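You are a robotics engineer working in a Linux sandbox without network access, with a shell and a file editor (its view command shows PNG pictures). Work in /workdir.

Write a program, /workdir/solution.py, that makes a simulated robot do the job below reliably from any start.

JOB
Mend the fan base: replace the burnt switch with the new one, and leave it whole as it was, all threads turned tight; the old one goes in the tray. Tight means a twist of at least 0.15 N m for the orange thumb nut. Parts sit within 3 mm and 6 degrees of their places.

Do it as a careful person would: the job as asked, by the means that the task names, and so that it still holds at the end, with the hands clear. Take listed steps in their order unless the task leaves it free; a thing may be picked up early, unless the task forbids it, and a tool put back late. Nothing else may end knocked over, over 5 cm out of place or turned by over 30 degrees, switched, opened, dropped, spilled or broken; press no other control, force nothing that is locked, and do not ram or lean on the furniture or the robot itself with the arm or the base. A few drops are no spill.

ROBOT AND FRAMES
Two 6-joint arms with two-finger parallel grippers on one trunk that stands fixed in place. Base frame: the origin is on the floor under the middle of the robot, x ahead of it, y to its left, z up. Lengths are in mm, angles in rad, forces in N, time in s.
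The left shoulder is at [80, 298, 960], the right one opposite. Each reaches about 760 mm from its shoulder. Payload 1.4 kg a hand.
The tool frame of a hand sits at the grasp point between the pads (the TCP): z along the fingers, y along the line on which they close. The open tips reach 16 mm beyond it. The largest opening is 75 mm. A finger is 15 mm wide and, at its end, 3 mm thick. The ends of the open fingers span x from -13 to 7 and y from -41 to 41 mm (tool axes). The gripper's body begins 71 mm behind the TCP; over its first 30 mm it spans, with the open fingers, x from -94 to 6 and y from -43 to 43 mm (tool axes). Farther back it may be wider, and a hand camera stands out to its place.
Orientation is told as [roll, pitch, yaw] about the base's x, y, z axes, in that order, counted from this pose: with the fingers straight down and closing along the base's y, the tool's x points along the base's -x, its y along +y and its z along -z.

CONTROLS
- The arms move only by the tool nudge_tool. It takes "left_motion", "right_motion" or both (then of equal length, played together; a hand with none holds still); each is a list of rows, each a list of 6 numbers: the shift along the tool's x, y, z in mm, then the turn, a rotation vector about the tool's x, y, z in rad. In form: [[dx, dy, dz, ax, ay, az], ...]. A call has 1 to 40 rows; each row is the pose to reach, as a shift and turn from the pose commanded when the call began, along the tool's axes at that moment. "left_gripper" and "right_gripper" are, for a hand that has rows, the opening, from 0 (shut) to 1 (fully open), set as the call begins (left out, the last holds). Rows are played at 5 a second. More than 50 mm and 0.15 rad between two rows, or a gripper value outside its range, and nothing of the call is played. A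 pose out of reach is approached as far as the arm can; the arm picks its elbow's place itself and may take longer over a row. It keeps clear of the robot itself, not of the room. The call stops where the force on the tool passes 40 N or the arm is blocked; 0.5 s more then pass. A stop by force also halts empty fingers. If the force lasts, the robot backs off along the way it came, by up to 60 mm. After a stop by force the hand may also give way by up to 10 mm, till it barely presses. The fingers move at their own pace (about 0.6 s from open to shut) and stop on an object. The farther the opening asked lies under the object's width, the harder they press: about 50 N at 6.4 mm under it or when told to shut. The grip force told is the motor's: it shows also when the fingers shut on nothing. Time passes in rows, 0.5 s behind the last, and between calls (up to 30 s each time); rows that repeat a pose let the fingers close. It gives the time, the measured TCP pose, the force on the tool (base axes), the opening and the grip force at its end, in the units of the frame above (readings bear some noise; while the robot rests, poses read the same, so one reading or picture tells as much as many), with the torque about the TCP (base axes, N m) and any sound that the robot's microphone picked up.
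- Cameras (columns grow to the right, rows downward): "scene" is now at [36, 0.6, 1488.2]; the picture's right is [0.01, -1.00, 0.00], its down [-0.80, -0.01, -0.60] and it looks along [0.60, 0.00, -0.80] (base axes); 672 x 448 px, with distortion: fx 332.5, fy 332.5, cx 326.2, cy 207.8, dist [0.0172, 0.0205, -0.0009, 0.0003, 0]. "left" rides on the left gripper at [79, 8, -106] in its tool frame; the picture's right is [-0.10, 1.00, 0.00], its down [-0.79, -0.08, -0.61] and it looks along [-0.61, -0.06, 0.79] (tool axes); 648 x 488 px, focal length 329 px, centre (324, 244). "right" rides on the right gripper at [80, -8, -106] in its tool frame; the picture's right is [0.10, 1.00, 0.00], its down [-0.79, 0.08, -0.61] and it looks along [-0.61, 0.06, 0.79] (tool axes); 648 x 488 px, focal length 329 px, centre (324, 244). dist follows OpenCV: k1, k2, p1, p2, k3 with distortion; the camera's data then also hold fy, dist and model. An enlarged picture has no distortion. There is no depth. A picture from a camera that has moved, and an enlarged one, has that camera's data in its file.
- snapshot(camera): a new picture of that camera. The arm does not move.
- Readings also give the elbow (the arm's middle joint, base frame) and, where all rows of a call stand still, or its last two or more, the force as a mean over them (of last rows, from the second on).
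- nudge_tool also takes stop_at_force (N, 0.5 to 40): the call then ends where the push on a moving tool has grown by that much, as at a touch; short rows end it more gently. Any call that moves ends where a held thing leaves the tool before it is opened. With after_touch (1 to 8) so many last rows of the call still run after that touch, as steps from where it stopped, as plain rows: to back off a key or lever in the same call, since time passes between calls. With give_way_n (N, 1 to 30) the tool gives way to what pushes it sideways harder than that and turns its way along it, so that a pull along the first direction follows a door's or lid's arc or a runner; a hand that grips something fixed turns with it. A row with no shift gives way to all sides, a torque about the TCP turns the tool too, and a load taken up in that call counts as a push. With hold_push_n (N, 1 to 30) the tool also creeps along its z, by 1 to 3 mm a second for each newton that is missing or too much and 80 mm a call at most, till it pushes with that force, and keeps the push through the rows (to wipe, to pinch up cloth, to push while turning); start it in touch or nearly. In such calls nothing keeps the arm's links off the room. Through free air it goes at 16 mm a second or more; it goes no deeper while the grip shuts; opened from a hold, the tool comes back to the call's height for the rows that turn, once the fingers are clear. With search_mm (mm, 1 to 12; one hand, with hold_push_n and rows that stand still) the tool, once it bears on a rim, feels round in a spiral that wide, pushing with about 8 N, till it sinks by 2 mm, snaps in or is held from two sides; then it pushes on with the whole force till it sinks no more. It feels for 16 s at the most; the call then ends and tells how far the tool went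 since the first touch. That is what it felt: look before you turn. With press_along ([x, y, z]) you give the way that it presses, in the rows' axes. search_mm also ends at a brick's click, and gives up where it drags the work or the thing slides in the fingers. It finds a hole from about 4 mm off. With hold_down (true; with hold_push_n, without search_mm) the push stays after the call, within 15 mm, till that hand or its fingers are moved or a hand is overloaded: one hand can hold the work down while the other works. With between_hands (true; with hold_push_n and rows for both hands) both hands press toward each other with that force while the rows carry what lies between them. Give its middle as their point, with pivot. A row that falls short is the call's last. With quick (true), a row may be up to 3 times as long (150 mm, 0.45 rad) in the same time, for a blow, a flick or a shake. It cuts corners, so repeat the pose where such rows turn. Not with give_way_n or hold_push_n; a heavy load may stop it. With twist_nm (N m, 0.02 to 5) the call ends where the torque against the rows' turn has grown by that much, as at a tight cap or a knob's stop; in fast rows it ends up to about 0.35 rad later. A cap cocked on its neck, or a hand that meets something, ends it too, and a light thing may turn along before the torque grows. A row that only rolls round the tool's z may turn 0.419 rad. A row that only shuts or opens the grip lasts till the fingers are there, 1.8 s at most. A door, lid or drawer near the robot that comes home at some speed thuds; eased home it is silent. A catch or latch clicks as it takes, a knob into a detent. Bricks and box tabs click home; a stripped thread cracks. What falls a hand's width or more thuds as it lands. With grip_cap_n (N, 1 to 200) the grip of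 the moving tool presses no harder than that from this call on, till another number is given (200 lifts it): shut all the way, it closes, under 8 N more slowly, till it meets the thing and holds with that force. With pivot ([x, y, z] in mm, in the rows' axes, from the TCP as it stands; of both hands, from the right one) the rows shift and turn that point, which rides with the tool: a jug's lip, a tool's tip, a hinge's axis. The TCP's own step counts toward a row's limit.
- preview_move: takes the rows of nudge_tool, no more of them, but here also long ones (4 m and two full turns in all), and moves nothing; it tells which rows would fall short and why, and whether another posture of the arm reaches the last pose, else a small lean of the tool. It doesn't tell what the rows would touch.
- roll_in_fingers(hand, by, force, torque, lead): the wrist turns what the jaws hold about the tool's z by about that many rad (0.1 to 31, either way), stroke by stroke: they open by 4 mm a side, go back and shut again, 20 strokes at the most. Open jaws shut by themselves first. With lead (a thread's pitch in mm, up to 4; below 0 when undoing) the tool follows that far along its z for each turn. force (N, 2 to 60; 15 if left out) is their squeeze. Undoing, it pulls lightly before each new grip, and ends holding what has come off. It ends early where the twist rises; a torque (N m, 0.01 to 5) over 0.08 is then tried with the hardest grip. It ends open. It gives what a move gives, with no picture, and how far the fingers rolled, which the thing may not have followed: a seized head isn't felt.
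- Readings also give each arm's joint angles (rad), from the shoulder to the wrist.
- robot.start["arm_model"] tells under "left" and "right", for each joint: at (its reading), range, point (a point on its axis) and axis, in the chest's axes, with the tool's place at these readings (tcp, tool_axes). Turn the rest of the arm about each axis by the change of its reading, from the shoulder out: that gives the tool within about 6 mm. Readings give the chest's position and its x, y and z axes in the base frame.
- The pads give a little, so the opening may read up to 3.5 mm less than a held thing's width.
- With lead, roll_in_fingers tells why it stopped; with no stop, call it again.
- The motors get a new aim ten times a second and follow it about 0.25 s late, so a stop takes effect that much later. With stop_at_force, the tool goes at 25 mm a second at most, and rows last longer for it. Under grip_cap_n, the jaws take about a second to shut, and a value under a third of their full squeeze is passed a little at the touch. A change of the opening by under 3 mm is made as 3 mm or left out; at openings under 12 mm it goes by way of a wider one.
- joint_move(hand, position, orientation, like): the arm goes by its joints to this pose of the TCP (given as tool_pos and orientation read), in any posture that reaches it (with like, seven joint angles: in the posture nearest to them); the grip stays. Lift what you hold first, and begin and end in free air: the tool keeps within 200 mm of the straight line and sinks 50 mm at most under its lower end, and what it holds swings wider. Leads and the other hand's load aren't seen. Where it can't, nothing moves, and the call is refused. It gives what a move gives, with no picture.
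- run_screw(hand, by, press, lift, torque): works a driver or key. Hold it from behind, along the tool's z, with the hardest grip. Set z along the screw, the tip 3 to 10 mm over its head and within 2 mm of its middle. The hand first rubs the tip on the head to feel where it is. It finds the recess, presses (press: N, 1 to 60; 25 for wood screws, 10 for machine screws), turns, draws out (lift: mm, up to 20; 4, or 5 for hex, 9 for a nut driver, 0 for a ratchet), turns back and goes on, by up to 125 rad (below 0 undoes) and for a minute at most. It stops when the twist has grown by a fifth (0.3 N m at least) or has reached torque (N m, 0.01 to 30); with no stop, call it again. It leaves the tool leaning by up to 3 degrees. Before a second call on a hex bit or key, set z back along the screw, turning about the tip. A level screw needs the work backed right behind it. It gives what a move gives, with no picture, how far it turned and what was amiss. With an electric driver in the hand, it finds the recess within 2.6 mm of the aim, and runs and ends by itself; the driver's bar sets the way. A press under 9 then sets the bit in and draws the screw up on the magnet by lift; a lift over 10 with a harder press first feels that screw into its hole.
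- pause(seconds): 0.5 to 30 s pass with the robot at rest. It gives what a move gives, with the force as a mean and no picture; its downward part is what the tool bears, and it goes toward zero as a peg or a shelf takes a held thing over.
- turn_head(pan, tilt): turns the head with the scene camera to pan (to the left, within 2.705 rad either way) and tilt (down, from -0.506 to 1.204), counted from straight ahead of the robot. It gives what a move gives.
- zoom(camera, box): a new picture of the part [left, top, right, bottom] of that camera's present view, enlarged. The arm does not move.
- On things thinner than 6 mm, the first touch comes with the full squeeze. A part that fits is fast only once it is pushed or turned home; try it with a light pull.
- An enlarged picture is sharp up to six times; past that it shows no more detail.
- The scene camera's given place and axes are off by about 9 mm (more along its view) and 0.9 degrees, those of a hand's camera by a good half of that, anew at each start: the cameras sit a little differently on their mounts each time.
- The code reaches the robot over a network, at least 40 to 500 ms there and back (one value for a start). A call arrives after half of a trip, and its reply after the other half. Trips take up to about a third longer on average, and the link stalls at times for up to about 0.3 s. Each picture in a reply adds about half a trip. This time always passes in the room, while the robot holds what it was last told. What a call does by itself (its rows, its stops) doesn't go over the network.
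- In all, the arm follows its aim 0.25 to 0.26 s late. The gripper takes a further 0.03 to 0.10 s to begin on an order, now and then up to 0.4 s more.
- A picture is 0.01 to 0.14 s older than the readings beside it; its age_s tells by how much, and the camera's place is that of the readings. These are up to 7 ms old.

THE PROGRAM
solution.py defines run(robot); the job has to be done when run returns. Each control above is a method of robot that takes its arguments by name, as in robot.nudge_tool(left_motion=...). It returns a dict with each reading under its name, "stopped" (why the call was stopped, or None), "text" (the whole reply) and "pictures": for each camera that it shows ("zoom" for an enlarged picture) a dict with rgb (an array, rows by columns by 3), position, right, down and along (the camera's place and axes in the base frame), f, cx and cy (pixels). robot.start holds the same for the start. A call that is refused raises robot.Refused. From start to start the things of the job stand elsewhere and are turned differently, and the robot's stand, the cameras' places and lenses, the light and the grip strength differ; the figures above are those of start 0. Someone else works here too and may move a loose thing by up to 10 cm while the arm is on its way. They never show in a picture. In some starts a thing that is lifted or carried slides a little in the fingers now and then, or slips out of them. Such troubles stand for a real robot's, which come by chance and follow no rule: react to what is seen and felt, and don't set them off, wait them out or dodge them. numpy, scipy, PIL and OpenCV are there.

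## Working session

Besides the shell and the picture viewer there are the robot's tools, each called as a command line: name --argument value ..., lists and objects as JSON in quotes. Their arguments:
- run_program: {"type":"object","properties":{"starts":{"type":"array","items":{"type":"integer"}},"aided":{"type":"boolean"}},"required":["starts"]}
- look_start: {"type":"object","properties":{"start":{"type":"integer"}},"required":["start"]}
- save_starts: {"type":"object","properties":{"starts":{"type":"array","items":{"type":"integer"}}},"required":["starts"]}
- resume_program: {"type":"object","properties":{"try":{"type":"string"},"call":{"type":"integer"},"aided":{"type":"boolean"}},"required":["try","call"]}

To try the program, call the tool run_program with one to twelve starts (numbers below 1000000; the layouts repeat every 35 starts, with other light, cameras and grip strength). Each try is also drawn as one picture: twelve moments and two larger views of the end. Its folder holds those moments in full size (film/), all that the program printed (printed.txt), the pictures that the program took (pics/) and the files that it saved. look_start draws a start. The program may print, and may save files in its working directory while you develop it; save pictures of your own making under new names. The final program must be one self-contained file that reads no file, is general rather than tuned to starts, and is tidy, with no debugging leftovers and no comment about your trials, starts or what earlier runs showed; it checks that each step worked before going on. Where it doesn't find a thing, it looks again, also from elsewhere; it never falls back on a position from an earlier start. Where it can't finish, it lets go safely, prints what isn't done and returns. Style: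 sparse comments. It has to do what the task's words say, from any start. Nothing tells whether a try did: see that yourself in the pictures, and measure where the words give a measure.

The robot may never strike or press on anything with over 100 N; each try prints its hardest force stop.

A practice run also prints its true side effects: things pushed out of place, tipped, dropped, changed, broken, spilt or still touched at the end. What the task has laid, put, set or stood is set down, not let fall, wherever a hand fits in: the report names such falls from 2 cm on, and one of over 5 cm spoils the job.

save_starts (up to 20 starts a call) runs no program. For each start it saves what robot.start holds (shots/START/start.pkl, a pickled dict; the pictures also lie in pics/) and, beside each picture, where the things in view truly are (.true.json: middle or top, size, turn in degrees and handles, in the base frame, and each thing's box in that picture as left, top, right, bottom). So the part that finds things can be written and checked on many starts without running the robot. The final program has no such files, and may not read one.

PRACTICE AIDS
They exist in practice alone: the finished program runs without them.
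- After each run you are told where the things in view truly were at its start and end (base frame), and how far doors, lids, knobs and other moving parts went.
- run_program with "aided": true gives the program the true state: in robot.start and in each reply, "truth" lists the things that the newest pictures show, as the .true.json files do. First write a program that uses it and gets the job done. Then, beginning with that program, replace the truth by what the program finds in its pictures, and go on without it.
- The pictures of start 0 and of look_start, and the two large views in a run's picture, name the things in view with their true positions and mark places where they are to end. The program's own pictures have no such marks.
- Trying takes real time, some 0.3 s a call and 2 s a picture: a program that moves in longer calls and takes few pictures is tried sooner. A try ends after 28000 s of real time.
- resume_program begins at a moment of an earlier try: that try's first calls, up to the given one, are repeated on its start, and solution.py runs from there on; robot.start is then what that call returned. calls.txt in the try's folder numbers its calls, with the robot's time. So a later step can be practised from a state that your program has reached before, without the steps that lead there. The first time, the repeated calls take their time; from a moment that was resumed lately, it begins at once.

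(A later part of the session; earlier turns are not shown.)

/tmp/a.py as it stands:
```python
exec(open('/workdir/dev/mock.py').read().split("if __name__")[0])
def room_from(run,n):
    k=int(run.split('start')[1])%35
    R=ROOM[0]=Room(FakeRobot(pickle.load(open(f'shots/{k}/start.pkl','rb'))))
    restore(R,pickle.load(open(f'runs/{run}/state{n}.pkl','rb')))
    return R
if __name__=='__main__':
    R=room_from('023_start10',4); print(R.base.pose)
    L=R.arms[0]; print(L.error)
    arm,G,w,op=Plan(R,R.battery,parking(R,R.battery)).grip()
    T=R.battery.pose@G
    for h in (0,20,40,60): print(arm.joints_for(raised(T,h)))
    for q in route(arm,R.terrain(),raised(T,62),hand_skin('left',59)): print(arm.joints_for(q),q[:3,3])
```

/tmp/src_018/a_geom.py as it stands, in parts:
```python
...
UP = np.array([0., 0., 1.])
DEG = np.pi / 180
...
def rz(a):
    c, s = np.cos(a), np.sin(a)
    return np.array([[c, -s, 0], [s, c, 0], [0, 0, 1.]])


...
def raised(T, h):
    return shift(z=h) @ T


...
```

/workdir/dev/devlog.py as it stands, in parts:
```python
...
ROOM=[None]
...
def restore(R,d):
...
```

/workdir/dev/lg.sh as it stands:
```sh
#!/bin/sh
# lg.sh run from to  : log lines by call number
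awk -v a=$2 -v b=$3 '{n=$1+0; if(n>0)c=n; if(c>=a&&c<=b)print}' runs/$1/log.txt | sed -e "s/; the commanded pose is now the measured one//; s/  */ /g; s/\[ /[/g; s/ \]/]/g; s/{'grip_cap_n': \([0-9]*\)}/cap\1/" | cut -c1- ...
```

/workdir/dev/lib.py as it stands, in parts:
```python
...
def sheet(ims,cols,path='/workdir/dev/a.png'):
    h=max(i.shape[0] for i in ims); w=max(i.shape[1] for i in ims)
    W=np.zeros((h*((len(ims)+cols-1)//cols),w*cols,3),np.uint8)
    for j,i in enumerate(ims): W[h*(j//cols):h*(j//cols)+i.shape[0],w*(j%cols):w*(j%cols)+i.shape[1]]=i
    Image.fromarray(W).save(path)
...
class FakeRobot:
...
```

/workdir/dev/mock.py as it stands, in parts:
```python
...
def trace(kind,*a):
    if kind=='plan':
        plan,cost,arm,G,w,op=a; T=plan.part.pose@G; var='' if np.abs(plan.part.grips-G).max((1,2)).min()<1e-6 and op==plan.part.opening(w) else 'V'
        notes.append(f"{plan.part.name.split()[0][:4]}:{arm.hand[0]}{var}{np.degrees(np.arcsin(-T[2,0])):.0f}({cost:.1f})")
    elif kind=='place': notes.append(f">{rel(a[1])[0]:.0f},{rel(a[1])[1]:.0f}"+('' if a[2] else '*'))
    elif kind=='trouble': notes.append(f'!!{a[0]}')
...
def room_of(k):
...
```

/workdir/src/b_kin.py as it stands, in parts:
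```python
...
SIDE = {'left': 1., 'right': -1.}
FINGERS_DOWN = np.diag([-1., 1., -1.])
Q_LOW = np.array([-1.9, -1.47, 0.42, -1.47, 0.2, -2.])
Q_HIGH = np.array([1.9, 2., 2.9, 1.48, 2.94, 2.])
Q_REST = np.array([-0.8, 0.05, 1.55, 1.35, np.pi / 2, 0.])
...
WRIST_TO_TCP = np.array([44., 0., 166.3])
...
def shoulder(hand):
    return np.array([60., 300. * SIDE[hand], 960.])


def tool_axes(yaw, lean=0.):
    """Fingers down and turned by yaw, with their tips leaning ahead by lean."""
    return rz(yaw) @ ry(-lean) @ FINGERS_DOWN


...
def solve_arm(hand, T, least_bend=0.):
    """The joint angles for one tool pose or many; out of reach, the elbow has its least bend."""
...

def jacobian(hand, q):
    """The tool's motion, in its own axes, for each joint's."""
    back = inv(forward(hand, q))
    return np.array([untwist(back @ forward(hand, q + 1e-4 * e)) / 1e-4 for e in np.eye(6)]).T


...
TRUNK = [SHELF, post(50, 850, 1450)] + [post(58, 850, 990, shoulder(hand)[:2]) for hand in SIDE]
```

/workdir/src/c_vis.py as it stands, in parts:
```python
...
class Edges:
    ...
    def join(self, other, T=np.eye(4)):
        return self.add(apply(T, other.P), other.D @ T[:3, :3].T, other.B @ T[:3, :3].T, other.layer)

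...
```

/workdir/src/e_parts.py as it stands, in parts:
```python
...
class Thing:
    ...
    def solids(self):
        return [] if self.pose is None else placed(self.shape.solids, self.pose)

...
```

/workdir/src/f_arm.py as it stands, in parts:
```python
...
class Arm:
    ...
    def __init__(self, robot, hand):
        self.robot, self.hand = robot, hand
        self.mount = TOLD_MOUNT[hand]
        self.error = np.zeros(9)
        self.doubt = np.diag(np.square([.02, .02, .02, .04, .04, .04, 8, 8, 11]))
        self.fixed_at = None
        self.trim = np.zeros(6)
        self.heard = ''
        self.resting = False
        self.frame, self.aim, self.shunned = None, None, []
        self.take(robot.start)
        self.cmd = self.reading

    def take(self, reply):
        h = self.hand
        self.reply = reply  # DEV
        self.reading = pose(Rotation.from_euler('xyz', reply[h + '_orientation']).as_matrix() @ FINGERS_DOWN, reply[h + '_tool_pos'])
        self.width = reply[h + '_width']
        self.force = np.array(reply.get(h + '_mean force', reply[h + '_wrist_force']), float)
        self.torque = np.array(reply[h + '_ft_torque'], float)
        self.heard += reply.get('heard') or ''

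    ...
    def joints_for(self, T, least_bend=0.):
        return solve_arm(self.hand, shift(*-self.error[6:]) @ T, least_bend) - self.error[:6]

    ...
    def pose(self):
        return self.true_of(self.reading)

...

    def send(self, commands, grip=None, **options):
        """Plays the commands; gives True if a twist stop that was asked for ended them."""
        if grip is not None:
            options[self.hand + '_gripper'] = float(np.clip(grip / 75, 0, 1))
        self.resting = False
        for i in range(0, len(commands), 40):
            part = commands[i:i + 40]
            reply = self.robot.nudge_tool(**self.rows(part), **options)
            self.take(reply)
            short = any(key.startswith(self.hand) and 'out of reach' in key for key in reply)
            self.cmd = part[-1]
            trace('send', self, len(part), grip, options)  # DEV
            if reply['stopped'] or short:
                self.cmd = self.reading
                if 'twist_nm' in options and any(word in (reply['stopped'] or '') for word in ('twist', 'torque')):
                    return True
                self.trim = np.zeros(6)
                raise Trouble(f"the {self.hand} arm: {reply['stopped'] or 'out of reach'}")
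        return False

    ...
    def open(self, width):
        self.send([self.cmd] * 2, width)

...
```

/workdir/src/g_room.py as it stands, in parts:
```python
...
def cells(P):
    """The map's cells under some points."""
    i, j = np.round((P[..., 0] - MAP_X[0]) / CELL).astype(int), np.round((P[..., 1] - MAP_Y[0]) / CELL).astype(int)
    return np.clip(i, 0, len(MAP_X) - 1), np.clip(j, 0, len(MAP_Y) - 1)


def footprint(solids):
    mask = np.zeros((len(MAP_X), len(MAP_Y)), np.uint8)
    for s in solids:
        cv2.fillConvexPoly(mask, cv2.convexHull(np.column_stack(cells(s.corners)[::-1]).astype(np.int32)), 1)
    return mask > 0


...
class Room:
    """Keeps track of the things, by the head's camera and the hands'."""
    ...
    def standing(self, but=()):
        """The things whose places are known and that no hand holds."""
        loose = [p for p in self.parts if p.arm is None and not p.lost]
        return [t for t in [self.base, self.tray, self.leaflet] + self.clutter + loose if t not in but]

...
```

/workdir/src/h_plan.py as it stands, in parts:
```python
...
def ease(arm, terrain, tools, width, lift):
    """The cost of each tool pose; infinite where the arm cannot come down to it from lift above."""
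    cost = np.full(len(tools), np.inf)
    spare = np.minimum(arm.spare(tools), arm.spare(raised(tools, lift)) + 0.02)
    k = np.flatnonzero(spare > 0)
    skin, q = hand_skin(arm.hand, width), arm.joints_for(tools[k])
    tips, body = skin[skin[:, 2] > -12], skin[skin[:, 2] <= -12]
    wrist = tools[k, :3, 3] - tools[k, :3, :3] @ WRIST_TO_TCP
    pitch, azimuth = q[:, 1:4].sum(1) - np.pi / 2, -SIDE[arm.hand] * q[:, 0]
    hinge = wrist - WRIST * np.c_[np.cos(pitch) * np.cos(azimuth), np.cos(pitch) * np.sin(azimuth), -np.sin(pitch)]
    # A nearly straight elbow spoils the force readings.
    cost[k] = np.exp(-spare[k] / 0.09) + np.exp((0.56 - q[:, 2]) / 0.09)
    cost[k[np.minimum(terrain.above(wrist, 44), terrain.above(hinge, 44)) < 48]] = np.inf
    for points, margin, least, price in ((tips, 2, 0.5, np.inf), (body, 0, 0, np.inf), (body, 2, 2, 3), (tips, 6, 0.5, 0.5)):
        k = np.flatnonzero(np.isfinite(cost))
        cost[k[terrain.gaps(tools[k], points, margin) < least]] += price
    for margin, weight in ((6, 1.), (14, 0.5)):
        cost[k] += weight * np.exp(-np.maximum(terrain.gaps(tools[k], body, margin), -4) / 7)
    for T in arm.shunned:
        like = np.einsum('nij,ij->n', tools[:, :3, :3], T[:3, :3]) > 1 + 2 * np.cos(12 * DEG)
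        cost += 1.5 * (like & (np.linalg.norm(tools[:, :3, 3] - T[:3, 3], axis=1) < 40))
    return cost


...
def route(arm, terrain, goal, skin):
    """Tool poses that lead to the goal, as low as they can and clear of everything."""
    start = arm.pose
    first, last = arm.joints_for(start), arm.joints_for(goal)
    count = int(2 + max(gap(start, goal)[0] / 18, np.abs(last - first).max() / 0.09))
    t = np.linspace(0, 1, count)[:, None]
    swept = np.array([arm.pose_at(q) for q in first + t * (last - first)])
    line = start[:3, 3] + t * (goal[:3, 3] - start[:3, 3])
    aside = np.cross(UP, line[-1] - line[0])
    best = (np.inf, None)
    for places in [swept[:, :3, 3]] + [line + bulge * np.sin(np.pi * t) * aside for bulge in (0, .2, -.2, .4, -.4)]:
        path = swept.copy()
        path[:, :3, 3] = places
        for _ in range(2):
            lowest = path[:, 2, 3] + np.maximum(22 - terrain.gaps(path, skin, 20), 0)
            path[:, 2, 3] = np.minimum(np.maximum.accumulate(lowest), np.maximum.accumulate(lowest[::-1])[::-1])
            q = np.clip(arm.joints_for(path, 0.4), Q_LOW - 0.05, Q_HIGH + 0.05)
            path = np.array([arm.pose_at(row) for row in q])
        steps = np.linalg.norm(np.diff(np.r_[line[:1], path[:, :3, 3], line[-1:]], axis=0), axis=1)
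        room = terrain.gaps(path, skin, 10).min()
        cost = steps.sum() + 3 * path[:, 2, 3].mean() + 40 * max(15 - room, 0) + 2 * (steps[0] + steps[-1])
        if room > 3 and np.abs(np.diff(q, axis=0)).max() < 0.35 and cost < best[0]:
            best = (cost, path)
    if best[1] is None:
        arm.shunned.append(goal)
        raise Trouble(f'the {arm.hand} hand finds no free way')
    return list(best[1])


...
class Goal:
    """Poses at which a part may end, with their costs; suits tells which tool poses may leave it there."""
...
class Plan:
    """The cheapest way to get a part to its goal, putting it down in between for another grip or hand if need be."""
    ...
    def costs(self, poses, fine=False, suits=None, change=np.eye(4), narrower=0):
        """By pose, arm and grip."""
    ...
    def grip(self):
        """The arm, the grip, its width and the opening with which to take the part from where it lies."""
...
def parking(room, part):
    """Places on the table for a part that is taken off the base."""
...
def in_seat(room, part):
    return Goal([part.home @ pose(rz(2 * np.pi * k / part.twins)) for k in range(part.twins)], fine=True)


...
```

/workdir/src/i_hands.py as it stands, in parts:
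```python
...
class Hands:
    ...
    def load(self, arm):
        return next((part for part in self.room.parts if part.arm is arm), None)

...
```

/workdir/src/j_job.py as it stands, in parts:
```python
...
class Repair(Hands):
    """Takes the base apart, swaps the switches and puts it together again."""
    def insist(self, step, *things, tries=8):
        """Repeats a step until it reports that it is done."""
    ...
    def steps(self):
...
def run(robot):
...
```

```bash
cd /workdir && sh dev/lg.sh 023_start1 804 821 150 | grep -v likeness; echo; sh dev/lg.sh 023_start10 935 946 170 | grep -v likeness; sh dev/lg.sh 023_start10 980 986 170 | grep -v likeness; echo; sh dev/lg.sh 023_start2 1046 1058 170 | grep -v likeness
```

```text
 804 1270 l n1 [54.9 -67.7 115.1] lag [6.8 11.4 -0.5] [0.6 0.1 3.7] F [1.1 -1. -0.2] M [0.02 0.06 0.01] w 24.6 
 805 sight fan base 0.94 110 change [-0.2 -0.5 -0.3] [0.01 0.03 -0.06]
 806 measure far thumb nut 0.67 43 change [-0. -0. 0.1] [0. -0.1 -0.]
 807 1271 l n1 [55. -68.5 114.5] lag [6.9 10.5 0.8] [0.6 -0.1 3.7] F [-0.3 -0.3 -0.1] M [0.03 0.03 0.01] w 24.6 
 808 1272 l n1 [55.2 -68. 112.7] lag [7.1 11. 1.] [0.6 -0.1 3.8] F [1.8 -0.8 0.4] M [0.04 -0.02 0.02] w 24.6 
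 809 1273 l n1 [54.7 -67.8 110.9] lag [6.9 10.8 1.2] [0.6 -0.1 3.8] F [2.6 0.1 3.5] M [0.02 0.04 0.01] w 24.6 
 810 1274 l n1 [54.9 -67.2 110.1] lag [7.2 11.1 2.4] [0.6 -0.1 3.8] F [1.4 -0.4 5.1] M [0.04 0.03 0.03] w 24.6 
 810 ENTER far thumb nut [56.4 -68. 88.2] tilt 0.2 yaw 8.4 8.194000963295593
 811 1276 l n11 [58.3 -66. 110.4] lag [8.6 11.6 2.8] [0.7 -0.2 5.7] F [-4.7 1.8 0.] M [0.05 -0.03 0.04] w 24.6 
 811 STARTED [58. -67.6 88.5] tilt 0.4 yaw -69.7
 812 1277 l n1 [57.3 -66.2 108.] lag [9.7 10.5 0.4] [0.7 -0.6 3.9] F [4.2 -1.1 4.] M [0.06 0.14 0.07] w 24.6 
 813 1278 l n1 [57.8 -66.7 108.7] lag [8.4 10.5 -0.6] [0.7 -0.4 3.8] F [-4.7 1.9 0.3] M [0.04 0.05 -0.02] w 24.6 
 814 1279 l n1 [57. -66.2 108.6] lag [9.5 10.2 -0.8] [0.7 -0.4 3.8] F [4.9 -1.3 1.7] M [0.02 0.04 0.] w 24.6 
 815 1280 l n1 [61.2 -67.2 112.6] lag [11.7 9.8 2.6] [0.4 -1.2 3.9] F [-4.5 2.3 -0.3] M [0.01 0. 0.02] w 24.6 
 816 1281 l n2 g40 [60.9 -66.9 113.1] lag [11.4 10.1 3.1] [0.4 -1.2 4.] F [0.2 -0.1 -0.] M [0.02 0.04 0.01] w 39.6 
 817 1283 l n5 [58. -65.3 134.5] lag [4. 12.7 -2.8] [0.9 0.8 3.4] F [2.8 -0.3 -0.9] M [0. -0.03 -0.01] w 39.6 
 818 sight fan base 0.9 123 change [-3.3 1.3 1.4] [0.13 -0.08 0.05]
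 819 sight far thumb nut 0.35 29 change [-4.1 1.2 -1.4] [2.65 -0.62 0.3]
 820 sight fan base 0.9 120 change [0.2 0.2 -0.7] [-0.01 0. 0.]
 821 recognise far thumb nut 0.52 0.37 [51.7 -86. 88.3] tilt 85.7 yaw -62.0
 821 SEAT far thumb nut [51.7 -86. 88.3] tilt 85.7 yaw -2.0
 821 PLAN far thumb nut from [51.7 -86. 88.3] tilt 85.7 yaw -2.0 right width 25.5 39.5 roll -7 lean 59 cost 12.46 stops

 935 measure far thumb nut 0.72 47 change [1.6 -0. -0.5] [0. -2.4 -0.]
 935 PLACE far thumb nut [56. -68. 80.] tilt 0.0 yaw 72.0 True
 936 1460 l n30 [62.3 -58.1 127.4] lag [10.3 9.2 -2.7] [-0.1 1.4 3.7] F [4.9 -2.5 0.7] M [0. 0.03 -0.01] w 25.2 {'stops so far': '3, the hardest at 41 N'}
 937 sight fan base 0.8 109 change [2. -3.4 7.3] [-0.94 -1.16 -0.18]
 938 measure far thumb nut 0.61 39 change [0.1 -0. -0.5] [0.1 0.9 -0.]
 938 measure far thumb nut 0.61 42 change [0.5 0. -1.4] [0. 1.5 -0.]
 939 1462 l n2 [61.2 -58.2 120.3] lag [9.2 9. -1.4] [-0.3 1.3 3.9] F [2.9 -2. 4.8] M [0.01 0.05 -0.03] w 25.2 {'stops so far': '3, the hardest at 41 N'}
 940 1462 l n1 [56. -61. 117.3] lag [10.2 12. -1.1] [-0.1 1.7 5.4] F [3.3 -1.4 4.1] M [-0.05 0.01 0.01] w 25.2 {'stops so far': '3, the hardest at 41 N'}
 941 1463 l n1 [57.4 -64.6 118.6] lag [14.1 12.5 3.] [0.3 0.4 5.3] F [2.9 -0.6 6.8] M [0. 0.11 0.01] w 25.2 {'stops so far': '3, the hardest at 41 N'}
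 942 1464 l n1 [57.3 -65.6 117.5] lag [17. 13. 7.4] [0.5 -0.7 5.2] F [1.7 1. 10.6] M [-0.04 0.11 -0.02] w 25.2 {'stops so far': '3, the hardest at 41 N'}
 943 1465 l n1 [60.6 -68.3 116.9] lag [20.3 10.6 10.5] [0.3 -1.8 5.] F [-4.9 4.6 8.2] M [0. 0. 0.03] w 25.2 {'stops so far': '3, the hardest at 41 N'}
 944 1466 l n1 [61.4 -67.9 116.1] lag [21.1 10.1 12.8] [-0. -2.3 5.] F [-4.4 3.2 8.9] M [-0.02 0.04 -0.01] w 25.2 {'stops so far': '3, the hardest at 41 N'}
 945 1467 l n2 [62.1 -68.9 118.] lag [21.8 8.4 8.3] [-0.5 -2.3 4.9] F [2.2 0.1 7.1] M [-0.02 0.02 0.] w 25.2 {'stops so far': '3, the hardest at 41 N'}
 946 1468 l n1 [62.6 -68.2 117.5] lag [22.3 7.7 10.7] [-0.8 -2.5 4.9] F [-2.6 2. 5.2] M [-0.04 -0.04 0.05] w 25.2 {'stops so far': '3, the hardest at 41 N'}
 980 1492 l n1 [58.8 -66.8 115.5] lag [18.6 6.3 15.1] [-1. -1.2 4.6] F [-4.9 3.9 13.6] M [-0.1 0.06 -0.02] w 25.2 {'stops so far': '3, the hardest at 41 N'}
 981 sight fan base 0.1 11 change [0. 0.2 -0.2] [0.03 0.04 0.04]
 982 measure far thumb nut 0.31 19 change [-0.3 -0. -0.3] [0. -0. -0.]
 982 measure far thumb nut 0.3 19 change [-0.2 -0. -0.5] [0. 0.1 -0.]
 983 above far thumb nut 0.12 9 [61.5 -66.7 95.9] tilt 0.2 yaw 73.3 was [61.9 -67.9 96.] tilt 0.2 yaw 73.3
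 984 1494 l n1 [59. -66.6 115.2] lag [18.9 6.5 16.9] [-1. -1.3 4.7] F [-1. 0.6 16.8] M [-0.04 0.07 -0.04] w 25.2 {'stops so far': '3, the hardest at 41 N'}
 984 ENTER far thumb nut [62.8 -67.7 95.7] tilt 0.1 yaw 73.3 15.696292608076533
 985 1496 l n7 [84.9 -78.6 133.8] lag [42.3 -7.7 37.5] [-5.9 -7.4 6.2] F [-1.1 2.3 23.3] M [-0.01 0.29 0.03] w 25.2 {'stops so far': '3, the hardest at 41 N'}
 985 STARTED [88.9 -83.6 115.] tilt 7.8 yaw 26.9
 986 1497 l n1 [83.1 -78.7 123.] lag [40.8 -8.7 16.5] [-5.4 -6.8 3.8] F [1. -1.6 2.] M [0. 0.08 -0.04] w 24.8 {'stops so far': '3, the hardest at 41 N'}

1046 1828 l n11 g0 [55.3 -66.7 100.3] lag [12.6 6.5 1.5] [-1.2 -0.8 5.1] F [-4. 2. -0.2] M [-0.05 0.22 0.06] w 25.1 {'grip_cap_n': 25, 'twist_nm': 0.15} 
1047 1832 l n12 g40 [54.2 -68.6 101.9] lag [12.7 7.4 3.3] [-0.9 -0.8 2.9] F [0.2 1.1 0.5] M [0.01 0.02 -0.03] w 39.0 
1048 1836 l n11 g0 [54.2 -65.3 98.5] lag [11.5 8. 0.2] [-1.1 -0.2 6.2] F [-3.7 1. -0.8] M [-0.08 0.32 0.07] w 24.8 {'grip_cap_n': 25, 'twist_nm': 0.15} 
1049 1840 l n12 g40 [54.4 -68.6 100.7] lag [12.9 7.4 2.6] [-1.1 -0.5 2.9] F [-2. 1.9 0.6] M [-0.03 0.01 -0.04] w 39.8 
1050 1843 l n11 g0 [55.1 -66.8 99.8] lag [12.4 6.4 1.6] [-1. -0.8 6.2] F [-3.4 1.7 -0.2] M [-0.13 0.15 0.05] w 25.1 {'grip_cap_n': 25, 'twist_nm': 0.15} 
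1051 1847 l n12 g40 [53.7 -68. 99.7] lag [12.2 8. 1.6] [-0.8 -0.4 3.] F [1.4 -0.7 -0.2] M [-0.01 0. -0.02] w 39.0 
1052 1851 l n11 g0 [55.7 -67.2 100.2] lag [13. 6.5 1.5] [-1.4 -0.8 13.5] F [5.2 -1. 4.3] M [0.02 0.03 -0.14] w 25.0 {'grip_cap_n': 25, 'twist_nm': 0.15} {'stopped': 'stop
1053 1854 l n11 g40 [43.1 -77.5 101.] lag [1.6 -1.2 2.3] [-0.4 -0.2 1.8] F [-2.4 0.4 1.1] M [0. -0.01 -0.05] w 39.8 
1053 TROUBLE the fingers caught on something by the far thumb nut
1054 1855 l n2 g50 [41.5 -76.9 99.6] lag [0. -0.6 0.9] [-0.3 -0. 2.] F [-0.2 0.1 0.4] M [0.05 -0.02 -0.02] w 49.8 
1055 1856 l n1 [42.8 -78. 103.7] lag [1.3 -1.7 0.1] [-0.4 -0.3 2.1] F [-3.1 1.7 -0.7] M [-0.04 -0.04 -0.03] w 49.8 
1056 1857 l n1 [42.1 -78. 106.] lag [0.6 -1.7 -0.6] [-0.3 -0.3 2.1] F [-2. 1.7 -1.9] M [-0.01 -0.02 -0.01] w 49.8 
1057 1859 l n4 [31.2 -87.7 121.1] lag [1.1 -2. -2.9] [-0.4 0.1 2.2] F [3.6 -2.1 -0.3] M [-0.02 -0.02 -0.02] w 49.8 
1058 sight fan base 0.72 123 change [0. 0.3 -0.4] [0.07 -0.04 0.05]
```

```bash
cd /workdir && sh dev/lg.sh 023_start0 1058 1062 150;  sh dev/lg.sh 023_start0 1076 1080 150; sh dev/lg.sh 023_start0 1166 1170 150; cat dev/io_.py; sed -n 75,109p dev/lib.py; ls runs/023_start0/pics | wc -l; cat runs/023_start0/pics/1069_zoom.json
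```

```text
1058 1554 l n4 [-62.7 283. 40.5] lag [-14.4 1.8 -2.2] [0.5 -0.5 3.4] F [2.3 0.6 -1.5] M [0.02 -0.03 0.02] w 39.8 
1059 sight fan base 0.0 0 change [0. -0. 0.] [0. -0. 0.]
1060 sight far thumb nut 0.73 45 change [0.1 3.6 -0.7] [-0.01 0.12 1.17]
1060 likeness -0.54
1061 sight fan base 0.0 0 change [0. -0. -0.] [0. -0. 0.]
1062 recognise far thumb nut 0 0 
1062 TROUBLE the far thumb nut is not where it was
1076 1584 l n24 g40 [-76. 280.2 52.9] lag [-15. -0.5 1.1] [-0.8 -0.2 3.8] F [-1.3 -0.2 1.4] M [-0.04 -0.01 0.04] w 39.8 
1077 sight fan base 0.0 0 change [-0. -0. 0.] [-0. 0. 0.]
1078 sight far thumb nut 0.69 24 change [1. -0.7 -0.3] [-0.02 -0.03 0.37]
1078 likeness -0.44
1079 sight fan base 0.0 0 change [0. -0. -0.] [0. 0. -0.]
1080 recognise far thumb nut 0 0 
1080 TROUBLE the far thumb nut is not where it was
1166 sight fan base 0.74 64 change [-0.4 -0.1 -0.8] [0.08 -0.19 -0.]
1167 sight far thumb nut 0.22 18 change [-8.1 -1.1 -1.7] [-0.8 -6.01 0.76]
1168 sight fan base 0.72 63 change [-0.3 -0.1 -0.1] [0. -0.01 0.01]
1169 recognise far thumb nut 0 0 
1170 recognise far thumb nut 0 0 
1170 TROUBLE the far thumb nut is not where it was
import json, numpy as np
from PIL import Image
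def load(path):
    path=path.replace('.png','').replace('.json','')
    d=json.load(open(path+'.json'))
    d={k:(np.array(v) if isinstance(v,list) else v) for k,v in d.items()}
    d['rgb']=np.array(Image.open(path+'.png').convert('RGB'))
    return d
    def m(p):
        old=Edges.line; i=[0]
        def line(self,a,b,high=(0,0,0),layer='grey',n=8):
            if i[0]>=len(ns): ns.append(n)
            i[0]+=1
            return old(self,a,b,high,layer,ns[i[0]-1])
        Edges.line=line
        try: return model(p)
        finally: Edges.line=old
    return m

def fitshape(V,Ts,make,P,free,reaches,prior=0.05):
    Ts=list(Ts); P=dict(P); n=len(V)
    for reach in reaches:
        S=make(P); Es=[]
        # numerical: signed shift of each edge point along model via plane offsets
        for it in range(1):
            H=np.zeros((6*n+len(free),)*2); g=np.zeros(len(H)); Ss=[make({**P,k:P[k]+1e-3}) for k in free]; meds=[]
            for i,(v,T) in enumerate(zip(V,Ts)):
                e=S.edges(inv(T)[:3,3]).seen(v,T); q,nn,w=match_edges(v,e,T,reach)
                f=lambda X,TT:((v.project(apply(TT,X))-q)*nn).sum(1)
                r=f(e.P,T); J=[]
                for j in range(6):
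                    x=np.zeros(6); x[j]=1e-3 if j<3 else 1e-5; J.append((f(e.P,T@twist(x))-r)/x[j])
                for S2 in Ss:
                    X=np.r_[S2.rows[:,:3],S2.marks.P]; d=np.linalg.norm(e.P[:,None]-X[None],axis=2); k=d.argmin(1)
                    J.append(np.where(d.min(1)<3e-3,(f(X[k],T)-r)/1e-3,0))
                J=np.array(J).T; ww=w/(1+(r/max(.6,reach/3))**2)**2
                idx=np.r_[6*i:6*i+6,6*n:len(H)]
                H[np.ix_(idx,idx)]+=J.T@(J*ww[:,None]); g[idx]+=J.T@(ww*r); meds.append(np.median(np.abs(r[w>0])))
            H+=np.diag(np.r_[np.tile([.01]*3+[100]*3,n),[prior*100]*len(free)])
            x=-np.linalg.solve(H,g); Ts=[T@twist(x[6*i:6*i+6]) for i,T in enumerate(Ts)]
            for k,dx in zip(free,x[6*n:]): P[k]+=dx
    print(np.array(meds)); print(', '.join(f'{k}={P[k]:.2f}' for k in P))
    return Ts,P
430
{"position": [316.7, 579.0, 813.8], "right": [0.821, 0.5551, 0.1331], "down": [-0.085, -0.1117, 0.9901], "along": [0.5645, -0.8242, -0.0446], "f": 1120.7, "cx": 235.3, "cy": 699.3, "age_s": 0.087}
```

```bash
cd /workdir && cp -r src /tmp/src_023 && python - <<'E'
import re
def sub(path, a, b, n=1):
    s=open(path).read()
    assert s.count(a)>=1, (path,a)
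    assert n!=1 or s.count(a)==1, (path,a,s.count(a))
    open(path,'w').write(s.replace(a,b))
open('/workdir/dev/ed.py','w').write('''def sub(path, a, b, n=1):
    path='/workdir/src/'+path+'.py' if '/' not in path else path
    s=open(path).read()
    assert s.count(a)>=1, (path,a)
    assert n!=1 or s.count(a)==1, (path,a,s.count(a))
    open(path,'w').write(s.replace(a,b))
''')
exec(open('/workdir/dev/ed.py').read())
sub('b_kin',"Q_LOW = np.array([-1.9, -1.47, 0.42, -1.47, 0.2, -2.])\nQ_HIGH = np.array([1.9, 2., 2.9, 1.48, 2.94, 2.])",
 "# The elbow is kept bent: nearly straight, it does not follow well and spoils the force readings.\nQ_LOW = np.array([-1.9, -1.47, 0.6, -1.47, 0.2, -2.])\nQ_HIGH = np.array([1.9, 2., 2.9, 1.48, 2.94, 2.])")
sub('b_kin',"def jacobian(hand, q):",'''def leaned(hand, T, angle):
    """One tool pose or many, turned about the TCP so that the tips lean farther from the shoulder."""
    out = (T[..., :3, 3] - T[..., :3, :3] @ WRIST_TO_TCP - shoulder(hand)) * [1, 1, 0]
    axis = np.cross(out, UP) / np.linalg.norm(out, axis=-1, keepdims=True)
    T = T.copy()
    T[..., :3, :3] = Rotation.from_rotvec(axis * angle).as_matrix() @ T[..., :3, :3]
    return T


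def eased(hand, T):
    """The tool pose, with a little more lean where the elbow or the wrist's hinge is at its end."""
    for angle in np.arange(0, 8, 0.25) * DEG:
        q = solve_arm(hand, leaned(hand, T, angle))
        if q[2] > Q_LOW[2] and q[3] < Q_HIGH[3]:
            return leaned(hand, T, angle)
    return T


def jacobian(hand, q):''')
sub('f_arm',"        self.reply = reply  # DEV\n","        self.reply = reply\n")
sub('f_arm',"            part = commands[i:i + 40]\n","            part = [eased(self.hand, P) for P in commands[i:i + 40]]\n")
sub('f_arm',"""                self.cmd = self.reading
                if 'twist_nm'""","""                self.resync()
                if 'twist_nm'""")
sub('f_arm',"    def send(self, commands",'''    def resync(self):
        """After a stop, the commanded pose is not quite the one that is read: makes it so."""
        h, reply, self.cmd = self.hand, self.reply, self.reading
        try:
            self.take(self.robot.joint_move(hand=h, position=reply[h + '_tool_pos'], orientation=reply[h + '_orientation'],
                                            like=reply[h + '_joint angles']))
        except self.robot.Refused as refusal:
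            trace('refused', refusal)  # DEV
            pass

    def send(self, commands''')
sub('h_plan',"""    spare = np.minimum(arm.spare(tools), arm.spare(raised(tools, lift)) + 0.02)
""","""    high = raised(tools, lift)
    spare = np.minimum(arm.spare(tools), np.maximum(arm.spare(high), arm.spare(leaned(arm.hand, high, 3 * DEG))))
""")
sub('h_plan',"""    # A nearly straight elbow spoils the force readings.
    cost[k] = np.exp(-spare[k] / 0.09) + np.exp((0.56 - q[:, 2]) / 0.09)
""","""    cost[k] = np.exp(-spare[k] / 0.09) + 1.5 * np.exp((Q_LOW[2] - q[:, 2]) / 0.1)
""")
sub('h_plan',"q = np.clip(arm.joints_for(path, 0.4), Q_LOW - 0.05, Q_HIGH + 0.05)","q = np.clip(arm.joints_for(path, 0.4), Q_LOW - 0.05, Q_HIGH + 0.05)")
sub('h_plan',"    return Goal([part.home @ pose(rz(2 * np.pi * k / part.twins)) for k in range(part.twins)], fine=True)","    return Goal([part.home], fine=True)")
E
python - <<'E'
exec(open('/workdir/dev/lib.py').read())
T=pose(tool_axes(0.3,0),[560,100,900]); 
for a in (0,.05): print(solve_arm('left',leaned('left',T,a)), leaned('left',T,a)[:3,2])
print(leaned('left',np.array([T,T]),.05).shape)
E
(python dev/mock.py 0 1 2 3 4 5 6 7 8 9 10 11 12 13 14 15 16 17 > /tmp/m1.txt 2>&1 &) ; python dev/mock.py 18 19 20 21 22 23 24 25 26 27 28 29 30 31 32 33 34 > /tmp/m2.txt 2>&1; sleep 20; cat /tmp/m1.txt /tmp/m2.txt | sed -e 's/>[-0-9]*,[-0-9]* //g' | cut -c1-250
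```

```text
[0.33 1.26 0.24 1.65 1.57 0.63] [ 0.  0. -1.]
[0.33 1.25 0.24 1.6  1.57 0.63] [ 0.05 -0.02 -1.  ]
(2, 4, 4)
18 [480.  50.] nea:l25/176 far:l30/64 cove:l10(1.7) batt:l10(2.3) burn:r25(0.9) new:r20(9.0) >-14,-241* new:r50(5.3) >-128,-145* new:l10(0.3) batt:l10(0.2) cove:l10(0.3) near:l15(0.1) far:l30(0.7) 19s
19 [ 410. -127.] nea:l20/168 far:r-15/104 cove:r-0(3.2) batt:r-0(2.0) burn:r10(0.2) new:l25(9.1) >-89,276* new:r50(5.6) >192,-251* new:r10(0.2) batt:r-0(0.0) cove:r0(0.0) near:r5(0.1) far:r15(0.2) 16s
20 [480.  50.] nea:l25/176 far:l30/64 cove:l10(1.8) batt:l10(1.6) burn:r25(0.9) new:r5(8.7) >-35,-382* new:r50(5.4) >-128,-145* new:l10(0.3) batt:l10(0.2) cove:l10(0.3) near:l15(0.1) far:r30(0.5) 18s
21 [530. 250.] nea:l25/160 far:l20/64 cove:l-0(1.7) batt:l-0(2.7) burn:l40(3.5) new:r15(8.6) >-45,-363* new:r-35(5.2) >-17,-209* new:l15(0.4) batt:l0(0.0) cove:l-0(0.2) near:l-5(0.0) far:l25(0.3) 22s
22 [430. 100.] nea:l25/176 far:l10/192 cove:l-0(1.6) batt:l-0(2.3) burn:r25(0.8) new:rV50(9.0) >-12,-441* new:r25(0.8) batt:l0(0.0) cove:l0(0.0) near:l10(0.1) far:l25(0.4) 14s
23 [ 445. -163.] nea:r5/152 far:r-5/112 cove:r50(4.9) batt:r-0(1.9) burn:r10(0.2) new:rV-35(7.1) >130,-309* new:r10(0.1) batt:r-0(0.0) cove:r50(2.8) near:r-0(0.1) far:r-0(0.0) 12s
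24 [380. 150.] nea:l25/176 far:l-0/104 cove:l-0(1.4) batt:l-0(2.1) burn:l15(0.4) new:l50(6.7) >-75,233* new:l-0(0.5) batt:l-0(0.0) cove:l-0(0.0) near:l-10(0.1) far:l20(0.2) 13s
25 [530. 200.] nea:l25/168 far:l25/72 cove:l-0(1.8) batt:l-0(2.7) burn:l30(1.4) new:l-5(9.3) >-127,-137* new:r50(5.2) >-137,-145* new:l5(0.2) batt:l-0(0.0) cove:l0(0.2) near:l-10(0.1) far:l25(0.3) 16s
26 [ 410. -127.] nea:l20/168 far:r-15/104 cove:r50(4.7) batt:r-0(2.4) burn:r5(0.2) new:r5(8.8) >-146,69* new:r50(4.9) >-155,72* new:r5(0.2) batt:r-0(0.0) cove:r50(3.0) near:l15(0.1) far:r5(0.1) 15s
27 [480. 250.] nea:l25/160 far:l10/192 cove:l-0(1.5) batt:l-0(1.8) burn:l35(1.7) new:r50(5.2) >-143,-347* new:l5(0.2) batt:l-0(0.0) cove:l0(0.1) near:l20(0.3) far:l10(0.2) 12s
28 [480. 200.] nea:l25/168 far:l15/192 cove:l-0(1.7) batt:l-0(1.7) burn:l25(0.8) new:r20(8.8) >1,-354* new:r50(5.3) >-57,-271* new:l-0(0.4) batt:l0(0.0) cove:l0(0.1) near:l15(0.1) far:l25(0.6) 19s
29 [430. 100.] nea:l25/176 far:l10/192 cove:l-0(1.5) batt:l-0(2.0) burn:r25(0.8) new:rV45(8.6) >-12,-265* new:r25(0.8) batt:l-0(0.0) cove:l-0(0.0) near:l10(0.2) far:l15(0.2) 15s
30 [430. 100.] nea:l25/176 far:l10/192 cove:l-0(1.5) batt:l-0(2.0) burn:r25(0.8) new:r20(8.7) >-12,-243* new:r-35(5.1) >-23,-213* new:l20(0.5) batt:l-0(0.0) cove:l-0(0.0) near:l10(0.2) far:r25(0.3) 20s
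31 [530. 150.] nea:l25/176 far:l30/64 cove:l-10(1.9) batt:l-0(1.9) burn:l35(2.2) new:r50(5.2) >-152,-64* new:l-0(0.3) batt:l-0(0.1) cove:l-10(0.3) near:l-10(0.1) far:l35(1.0) 13s
32 [530. 200.] nea:l25/168 far:l25/72 cove:l-0(1.8) batt:l-0(2.7) burn:l25(0.9) new:r50(5.3) >-131,-135* new:l10(0.2) batt:l-0(0.0) cove:l0(0.2) near:l-10(0.1) far:l25(0.3) 13s
33 [430. 150.] nea:l25/176 far:l5/192 cove:l-0(1.5) batt:l-0(2.1) burn:l20(0.5) new:r-35(5.7) >-125,-157* new:l-0(0.4) batt:l0(0.0) cove:l0(0.0) near:l-10(0.1) far:l10(0.1) 14s
34 [530. 200.] nea:l25/168 far:l25/72 cove:l-0(1.9) batt:l-0(2.7) burn:l35(1.6) new:l-35(5.3) >-150,-38* new:l10(0.2) batt:l-0(0.0) cove:l0(0.3) near:l-10(0.1) far:l25(0.3) 13s
```

```bash
cd /workdir && cat /tmp/m1.txt | sed -e 's/>[-0-9]*,[-0-9]* //g' | cut -c1-230; cat > /tmp/b.py <<'E'
exec(open('/tmp/a.py').read().split("if __name__")[0])
R=room_of(23)
for n in R.nuts: n.lost=True
P=Plan(R,R.cover,parking(R,R.cover))
c=P.costs(R.cover.pose[None],True)[0]
for a in range(2):
    for g in np.flatnonzero(np.isfinite(c[a])):
        T=R.cover.pose@R.cover.grips[g]
        print(a,g,round(np.degrees(np.arcsin(-T[2,0]))),c[a,g].round(2),P.held[a,g].round(2),R.arms[a].joints_for(T),R.arms[a].joints_for(raised(T,55))[2:4])
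E
python /tmp/b.py
```

```text
0 [530. 150.] nea:l25/176 far:l30/64 cove:l-0(1.8) batt:l-0(2.1) burn:l35(2.2) new:r0(8.9) >-27,-388* new:r50(5.6) >-155,-142* new:l10(0.3) batt:l-0(0.1) cove:l0(0.2) near:l-10(0.1) far:l30(0.6) 18s
1 [480. 150.] nea:l25/176 far:l20/88 cove:l-0(1.7) batt:l-0(1.9) burn:l25(0.8) new:r45(6.7) >-153,-158* new:l10(0.2) batt:l-0(0.0) cove:l-0(0.1) near:l-10(0.1) far:l20(0.2) 13s
2 [480. 150.] nea:l25/176 far:l20/88 cove:l-0(1.6) batt:l-0(1.8) burn:l30(1.6) new:l50(5.8) >-145,-159* new:l0(0.3) batt:l-0(0.0) cove:l0(0.1) near:l-10(0.1) far:l20(0.2) 13s
3 [480. 200.] nea:l25/168 far:l15/192 cove:l-0(2.0) batt:l-0(1.6) burn:l20(0.7) new:r37(9.4) >-23,-357* new:r50(5.4) >-151,-145* new:l5(0.2) batt:l-0(0.0) cove:l0(0.2) near:l-10(0.1) far:l15(0.1) 19s
4 [380. 150.] nea:l25/176 far:l-0/104 cove:l-0(1.8) batt:l-10(2.5) burn:r25(0.8) new:r-10(8.8) >-40,-345* new:r-35(5.3) >-21,-254* new:l10(0.3) batt:l-10(0.3) cove:l-0(0.0) near:l10(0.1) far:l20(0.2) 18s
5 [ 410. -127.] nea:l20/168 far:r-15/104 cove:r50(4.8) batt:r-0(2.2) burn:r5(0.2) new:rV-15(13.9) >-158,49* new:r50(5.5) >147,-274* new:r5(0.2) batt:r-0(0.0) cove:r50(3.0) near:r5(0.1) far:r-0(0.0) 17s
6 [530. 150.] nea:l25/176 far:l30/64 cove:l-0(1.8) batt:l-0(2.3) burn:l35(1.9) new:r-7(9.4) >-47,-375* new:r50(5.5) >-155,-142* new:l10(0.3) batt:l0(0.1) cove:l0(0.2) near:l-10(0.1) far:l30(0.7) 17s
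7 [480. 150.] nea:l25/176 far:l20/88 cove:l-0(1.8) batt:l-0(1.6) burn:l25(0.8) new:lV20(17.2) >-149,-66* new:r50(5.2) >-151,-79* new:l0(0.3) batt:l-0(0.0) cove:l0(0.1) near:l-10(0.1) far:l20(0.2) 17s
8 [530. 150.] nea:l25/176 far:l30/64 cove:l-0(1.8) batt:l-0(2.6) burn:l40(3.5) new:l50(5.3) >-139,259* new:l10(0.2) batt:l-0(0.2) cove:l-0(0.2) near:l-10(0.1) far:l30(0.7) 16s
9 [480. 200.] nea:l25/168 far:l15/192 cove:l-10(1.9) batt:l-0(1.7) burn:l40(2.6) new:l-15(9.3) >-110,361* new:l50(4.9) >-121,368* new:l10(0.2) batt:l-0(0.0) cove:l-10(0.3) near:l-10(0.1) far:l15(0.1) 17s
10 [530. 100.] nea:l25/176 far:l35/64 cove:l-10(2.0) batt:l-10(2.8) burn:l40(2.5) new:r0(9.1) >-71,-384* new:r50(5.7) >-155,-155* new:l15(0.5) batt:l-10(0.3) cove:l-10(0.3) near:l10(0.1) far:l35(1.1) 19s
11 [ 445. -163.] nea:r5/152 far:r-5/112 cove:r50(5.2) batt:r-0(2.2) burn:r5(0.2) new:r-5(8.9) >180,-197* new:r50(4.9) >153,-285* new:r10(0.1) batt:r-0(0.0) cove:r50(3.1) near:r-0(0.1) far:r-0(0.0) 16s
12 [480. 200.] nea:l25/168 far:l15/192 cove:l-0(1.7) batt:l-0(1.7) burn:l25(0.8) new:r-35(5.6) >-36,-166* new:l10(0.2) batt:l0(0.0) cove:l0(0.1) near:l15(0.1) far:l25(0.6) 13s
13 [530. 150.] nea:l25/176 far:l30/64 cove:l-10(1.7) batt:l-0(2.0) burn:l35(1.7) new:r50(5.5) >-139,-158* new:l10(0.3) batt:l0(0.1) cove:l-10(0.2) near:l-10(0.2) far:l30(0.6) 13s
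14 [530. 150.] nea:l25/176 far:l30/64 cove:l-10(1.8) batt:l-0(2.4) burn:l40(3.4) new:l50(5.3) >-156,167* new:l10(0.2) batt:l0(0.1) cove:l-10(0.2) near:l-10(0.1) far:l30(0.7) 17s
15 [380. 100.] nea:l25/176 far:l-0/192 cove:l-0(1.6) batt:l-0(1.5) burn:r15(0.3) new:rV0(12.5) >115,-337* new:r50(4.8) >118,-344* new:r15(0.3) batt:l0(0.0) cove:l0(0.0) near:l10(0.1) far:l5(0.1) 18s
16 [ 375. -163.] nea:r-10/104 far:r-5/112 cove:r30(3.1) batt:r-0(2.2) burn:r10(0.2) new:r-25(9.6) >227,-326* new:r50(5.2) >202,-278* new:r10(0.2) batt:r0(0.0) cove:r30(1.3) near:r0(0.0) far:r0(0.0) 15s
17 [430. 100.] nea:l25/176 far:l10/192 cove:l-0(1.5) batt:l-0(2.0) burn:r25(0.8) new:r-35(5.3) >-13,-379* new:r25(0.8) batt:l-0(0.0) cove:l-0(0.0) near:l10(0.2) far:r30(0.4) 14sTraceback (most recent call last):
  File "/tmp/b.py", line 1, in <module>
    exec(open('/tmp/a.py').read().split("if __name__")[0])
    ~~~~^^^^^^^^^^^^^^^^^^^^^^^^^^^^^^^^^^^^^^^^^^^^^^^^^^
  File "<string>", line 1
    exec(open('/workdir/dev/mock.py').read().split("
                                                   ^
SyntaxError: unterminated string literal (detected at line 1)
```

```bash
cd /workdir && cat > dev/off.py <<'E'
exec(open('/workdir/dev/mock.py').read().split("if __name"+"__")[0])
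def room_from(run,n):
    k=int(run.split('start')[1])%35
    R=ROOM[0]=Room(FakeRobot(pickle.load(open(f'shots/{k}/start.pkl','rb'))))
    restore(R,pickle.load(open(f'runs/{run}/state{n}.pkl','rb')))
    return R
E
sed -i '1s#.*#exec(open("/workdir/dev/off.py").read())#' /tmp/b.py; python /tmp/b.py
```

```text
1 36 0 0.04 2.27 [ 0.38  0.78  1.28  1.08  1.57 -0.4 ] [1.13 1.27]
1 37 -10 0.92 2.29 [ 0.41  0.97  0.98  1.35  1.63 -0.37] [0.78 1.56]
1 66 60 3.62 inf [ 0.17  0.28  2.47 -0.56  1.05 -0.34] [ 2.39 -0.3 ]
1 67 50 2.32 2.53 [ 0.21  0.27  2.32 -0.23  1.14 -0.39] [2.22 0.01]
1 68 40 1.47 2.52 [ 0.25  0.3   2.15  0.07  1.24 -0.43] [2.04 0.29]
1 69 30 0.83 2.41 [ 0.29  0.38  1.96  0.33  1.33 -0.44] [1.84 0.54]
1 70 20 0.37 2.33 [ 0.33  0.49  1.76  0.58  1.42 -0.44] [1.63 0.78]
1 71 10 0.1 2.29 [ 0.36  0.62  1.53  0.83  1.5  -0.42] [1.4  1.02]
```

```bash
cd /workdir && cat > /tmp/b.py <<'E'
exec(open("/workdir/dev/off.py").read())
R=room_of(23); J=Repair(R); J.search=lambda p:setattr(p,'lost',False); R.survey=lambda:None
for step in J.steps()[:3]: J.insist(*step[1:],tries=5)
print(notes)
P=Plan(R,R.cover,parking(R,R.cover))
c=P.costs(R.cover.pose[None],True)[0]
for a in range(2):
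    for g in np.flatnonzero(np.isfinite(c[a])):
        T=R.cover.pose@R.cover.grips[g]
        print(a,g,round(np.degrees(np.arcsin(-T[2,0]))),c[a,g].round(2),P.held[a,g].round(2),R.arms[a].joints_for(T),R.arms[a].joints_for(raised(T,55))[2:4])
print(R.cover.usable.nonzero()); print(P.grip()[1:]); print(notes)
E
python /tmp/b.py
```

```text
['nea:r5/152', '>-147,100', 'far:r-5/112', '>136,-228']
1 36 0 0.04 inf [ 0.38  0.78  1.28  1.08  1.57 -0.4 ] [1.13 1.27]
1 37 -10 0.92 inf [ 0.41  0.97  0.98  1.35  1.63 -0.37] [0.78 1.56]
1 66 60 3.62 inf [ 0.17  0.28  2.47 -0.56  1.05 -0.34] [ 2.39 -0.3 ]
1 67 50 2.32 2.53 [ 0.21  0.27  2.32 -0.23  1.14 -0.39] [2.22 0.01]
1 68 40 1.47 inf [ 0.25  0.3   2.15  0.07  1.24 -0.43] [2.04 0.29]
1 69 30 0.83 inf [ 0.29  0.38  1.96  0.33  1.33 -0.44] [1.84 0.54]
1 70 20 0.37 inf [ 0.33  0.49  1.76  0.58  1.42 -0.44] [1.63 0.78]
1 71 10 0.1 inf [ 0.36  0.62  1.53  0.83  1.5  -0.42] [1.4  1.02]
(array([ 0,  1,  2,  3,  4, 26, 27, 28, 29, 30, 31, 32, 33, 34, 35, 36, 37, 38, 39, 40, 62, 63, 64, 65, 66, 67, 68, 69, 70, 71]),)
(array([[ 0.  , -1.  ,  0.  ,  0.  ],
       [-0.64,  0.  ,  0.77,  0.64],
       [-0.77,  0.  , -0.64, 25.77],
       [ 0.  ,  0.  ,  0.  ,  1.  ]]), np.int64(37), np.int64(59))
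['nea:r5/152', '>-147,100', 'far:r-5/112', '>136,-228', 'cove:r50(4.9)']
```

```bash
cd /workdir && cat > dev/map.py <<'E'
exec(open("/workdir/dev/off.py").read())
def drawmap(R,pts=()):
    im=np.zeros(R.top.shape+(3,),np.uint8); im[R.top]=90; im[R.bare]=160
    for t in R.standing(): im[footprint(t.solids)]=(200,60,60) if t not in R.parts else (250,160,0)
    im[footprint(TRUNK)]=(0,0,200)
    for p in R.parts: im[footprint(p.reserved)&~footprint(R.solids())]=(0,180,0)
    for P in pts: im[cells(np.array(P))]=(255,255,0)
    for h in SIDE:
        i,j=cells(shoulder(h))
        for r in (300,400,500): cv2.circle(im,(int(j),int(i)),r//2,(255,255,255),1)
    return np.ascontiguousarray(im[::-1,::-1])
if __name__=='__main__':
    ims=[]
    for k in map(int,sys.argv[1:]):
        R=room_of(k); J=Repair(R); J.search=lambda p:setattr(p,'lost',False); R.survey=lambda:None
        for step in J.steps()[:5]: J.insist(*step[1:],tries=5)
        ims.append(drawmap(R)); print(k,' '.join(notes)); notes.clear()
    sheet(ims,2)
E
python dev/map.py 5 11 16 3
```

```text
5 nea:l20/168 >-153,88 far:r-15/104 >197,-285 cove:r50(4.8) >-63,292 batt:r-0(2.2) >322,-319
11 nea:r5/152 >-147,100 far:r-5/112 >181,-137 cove:r50(5.2) >-68,293 batt:r-0(2.2) >260,-330
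16 nea:r-10/104 >-143,82 far:r-5/112 >163,-156 cove:r30(3.1) >-86,274 batt:r-0(2.2) >287,-235
3 nea:l25/168 >-20,180 far:l15/192 >60,212 cove:l-0(2.0) >28,356 batt:l-0(1.6) >-100,228
```

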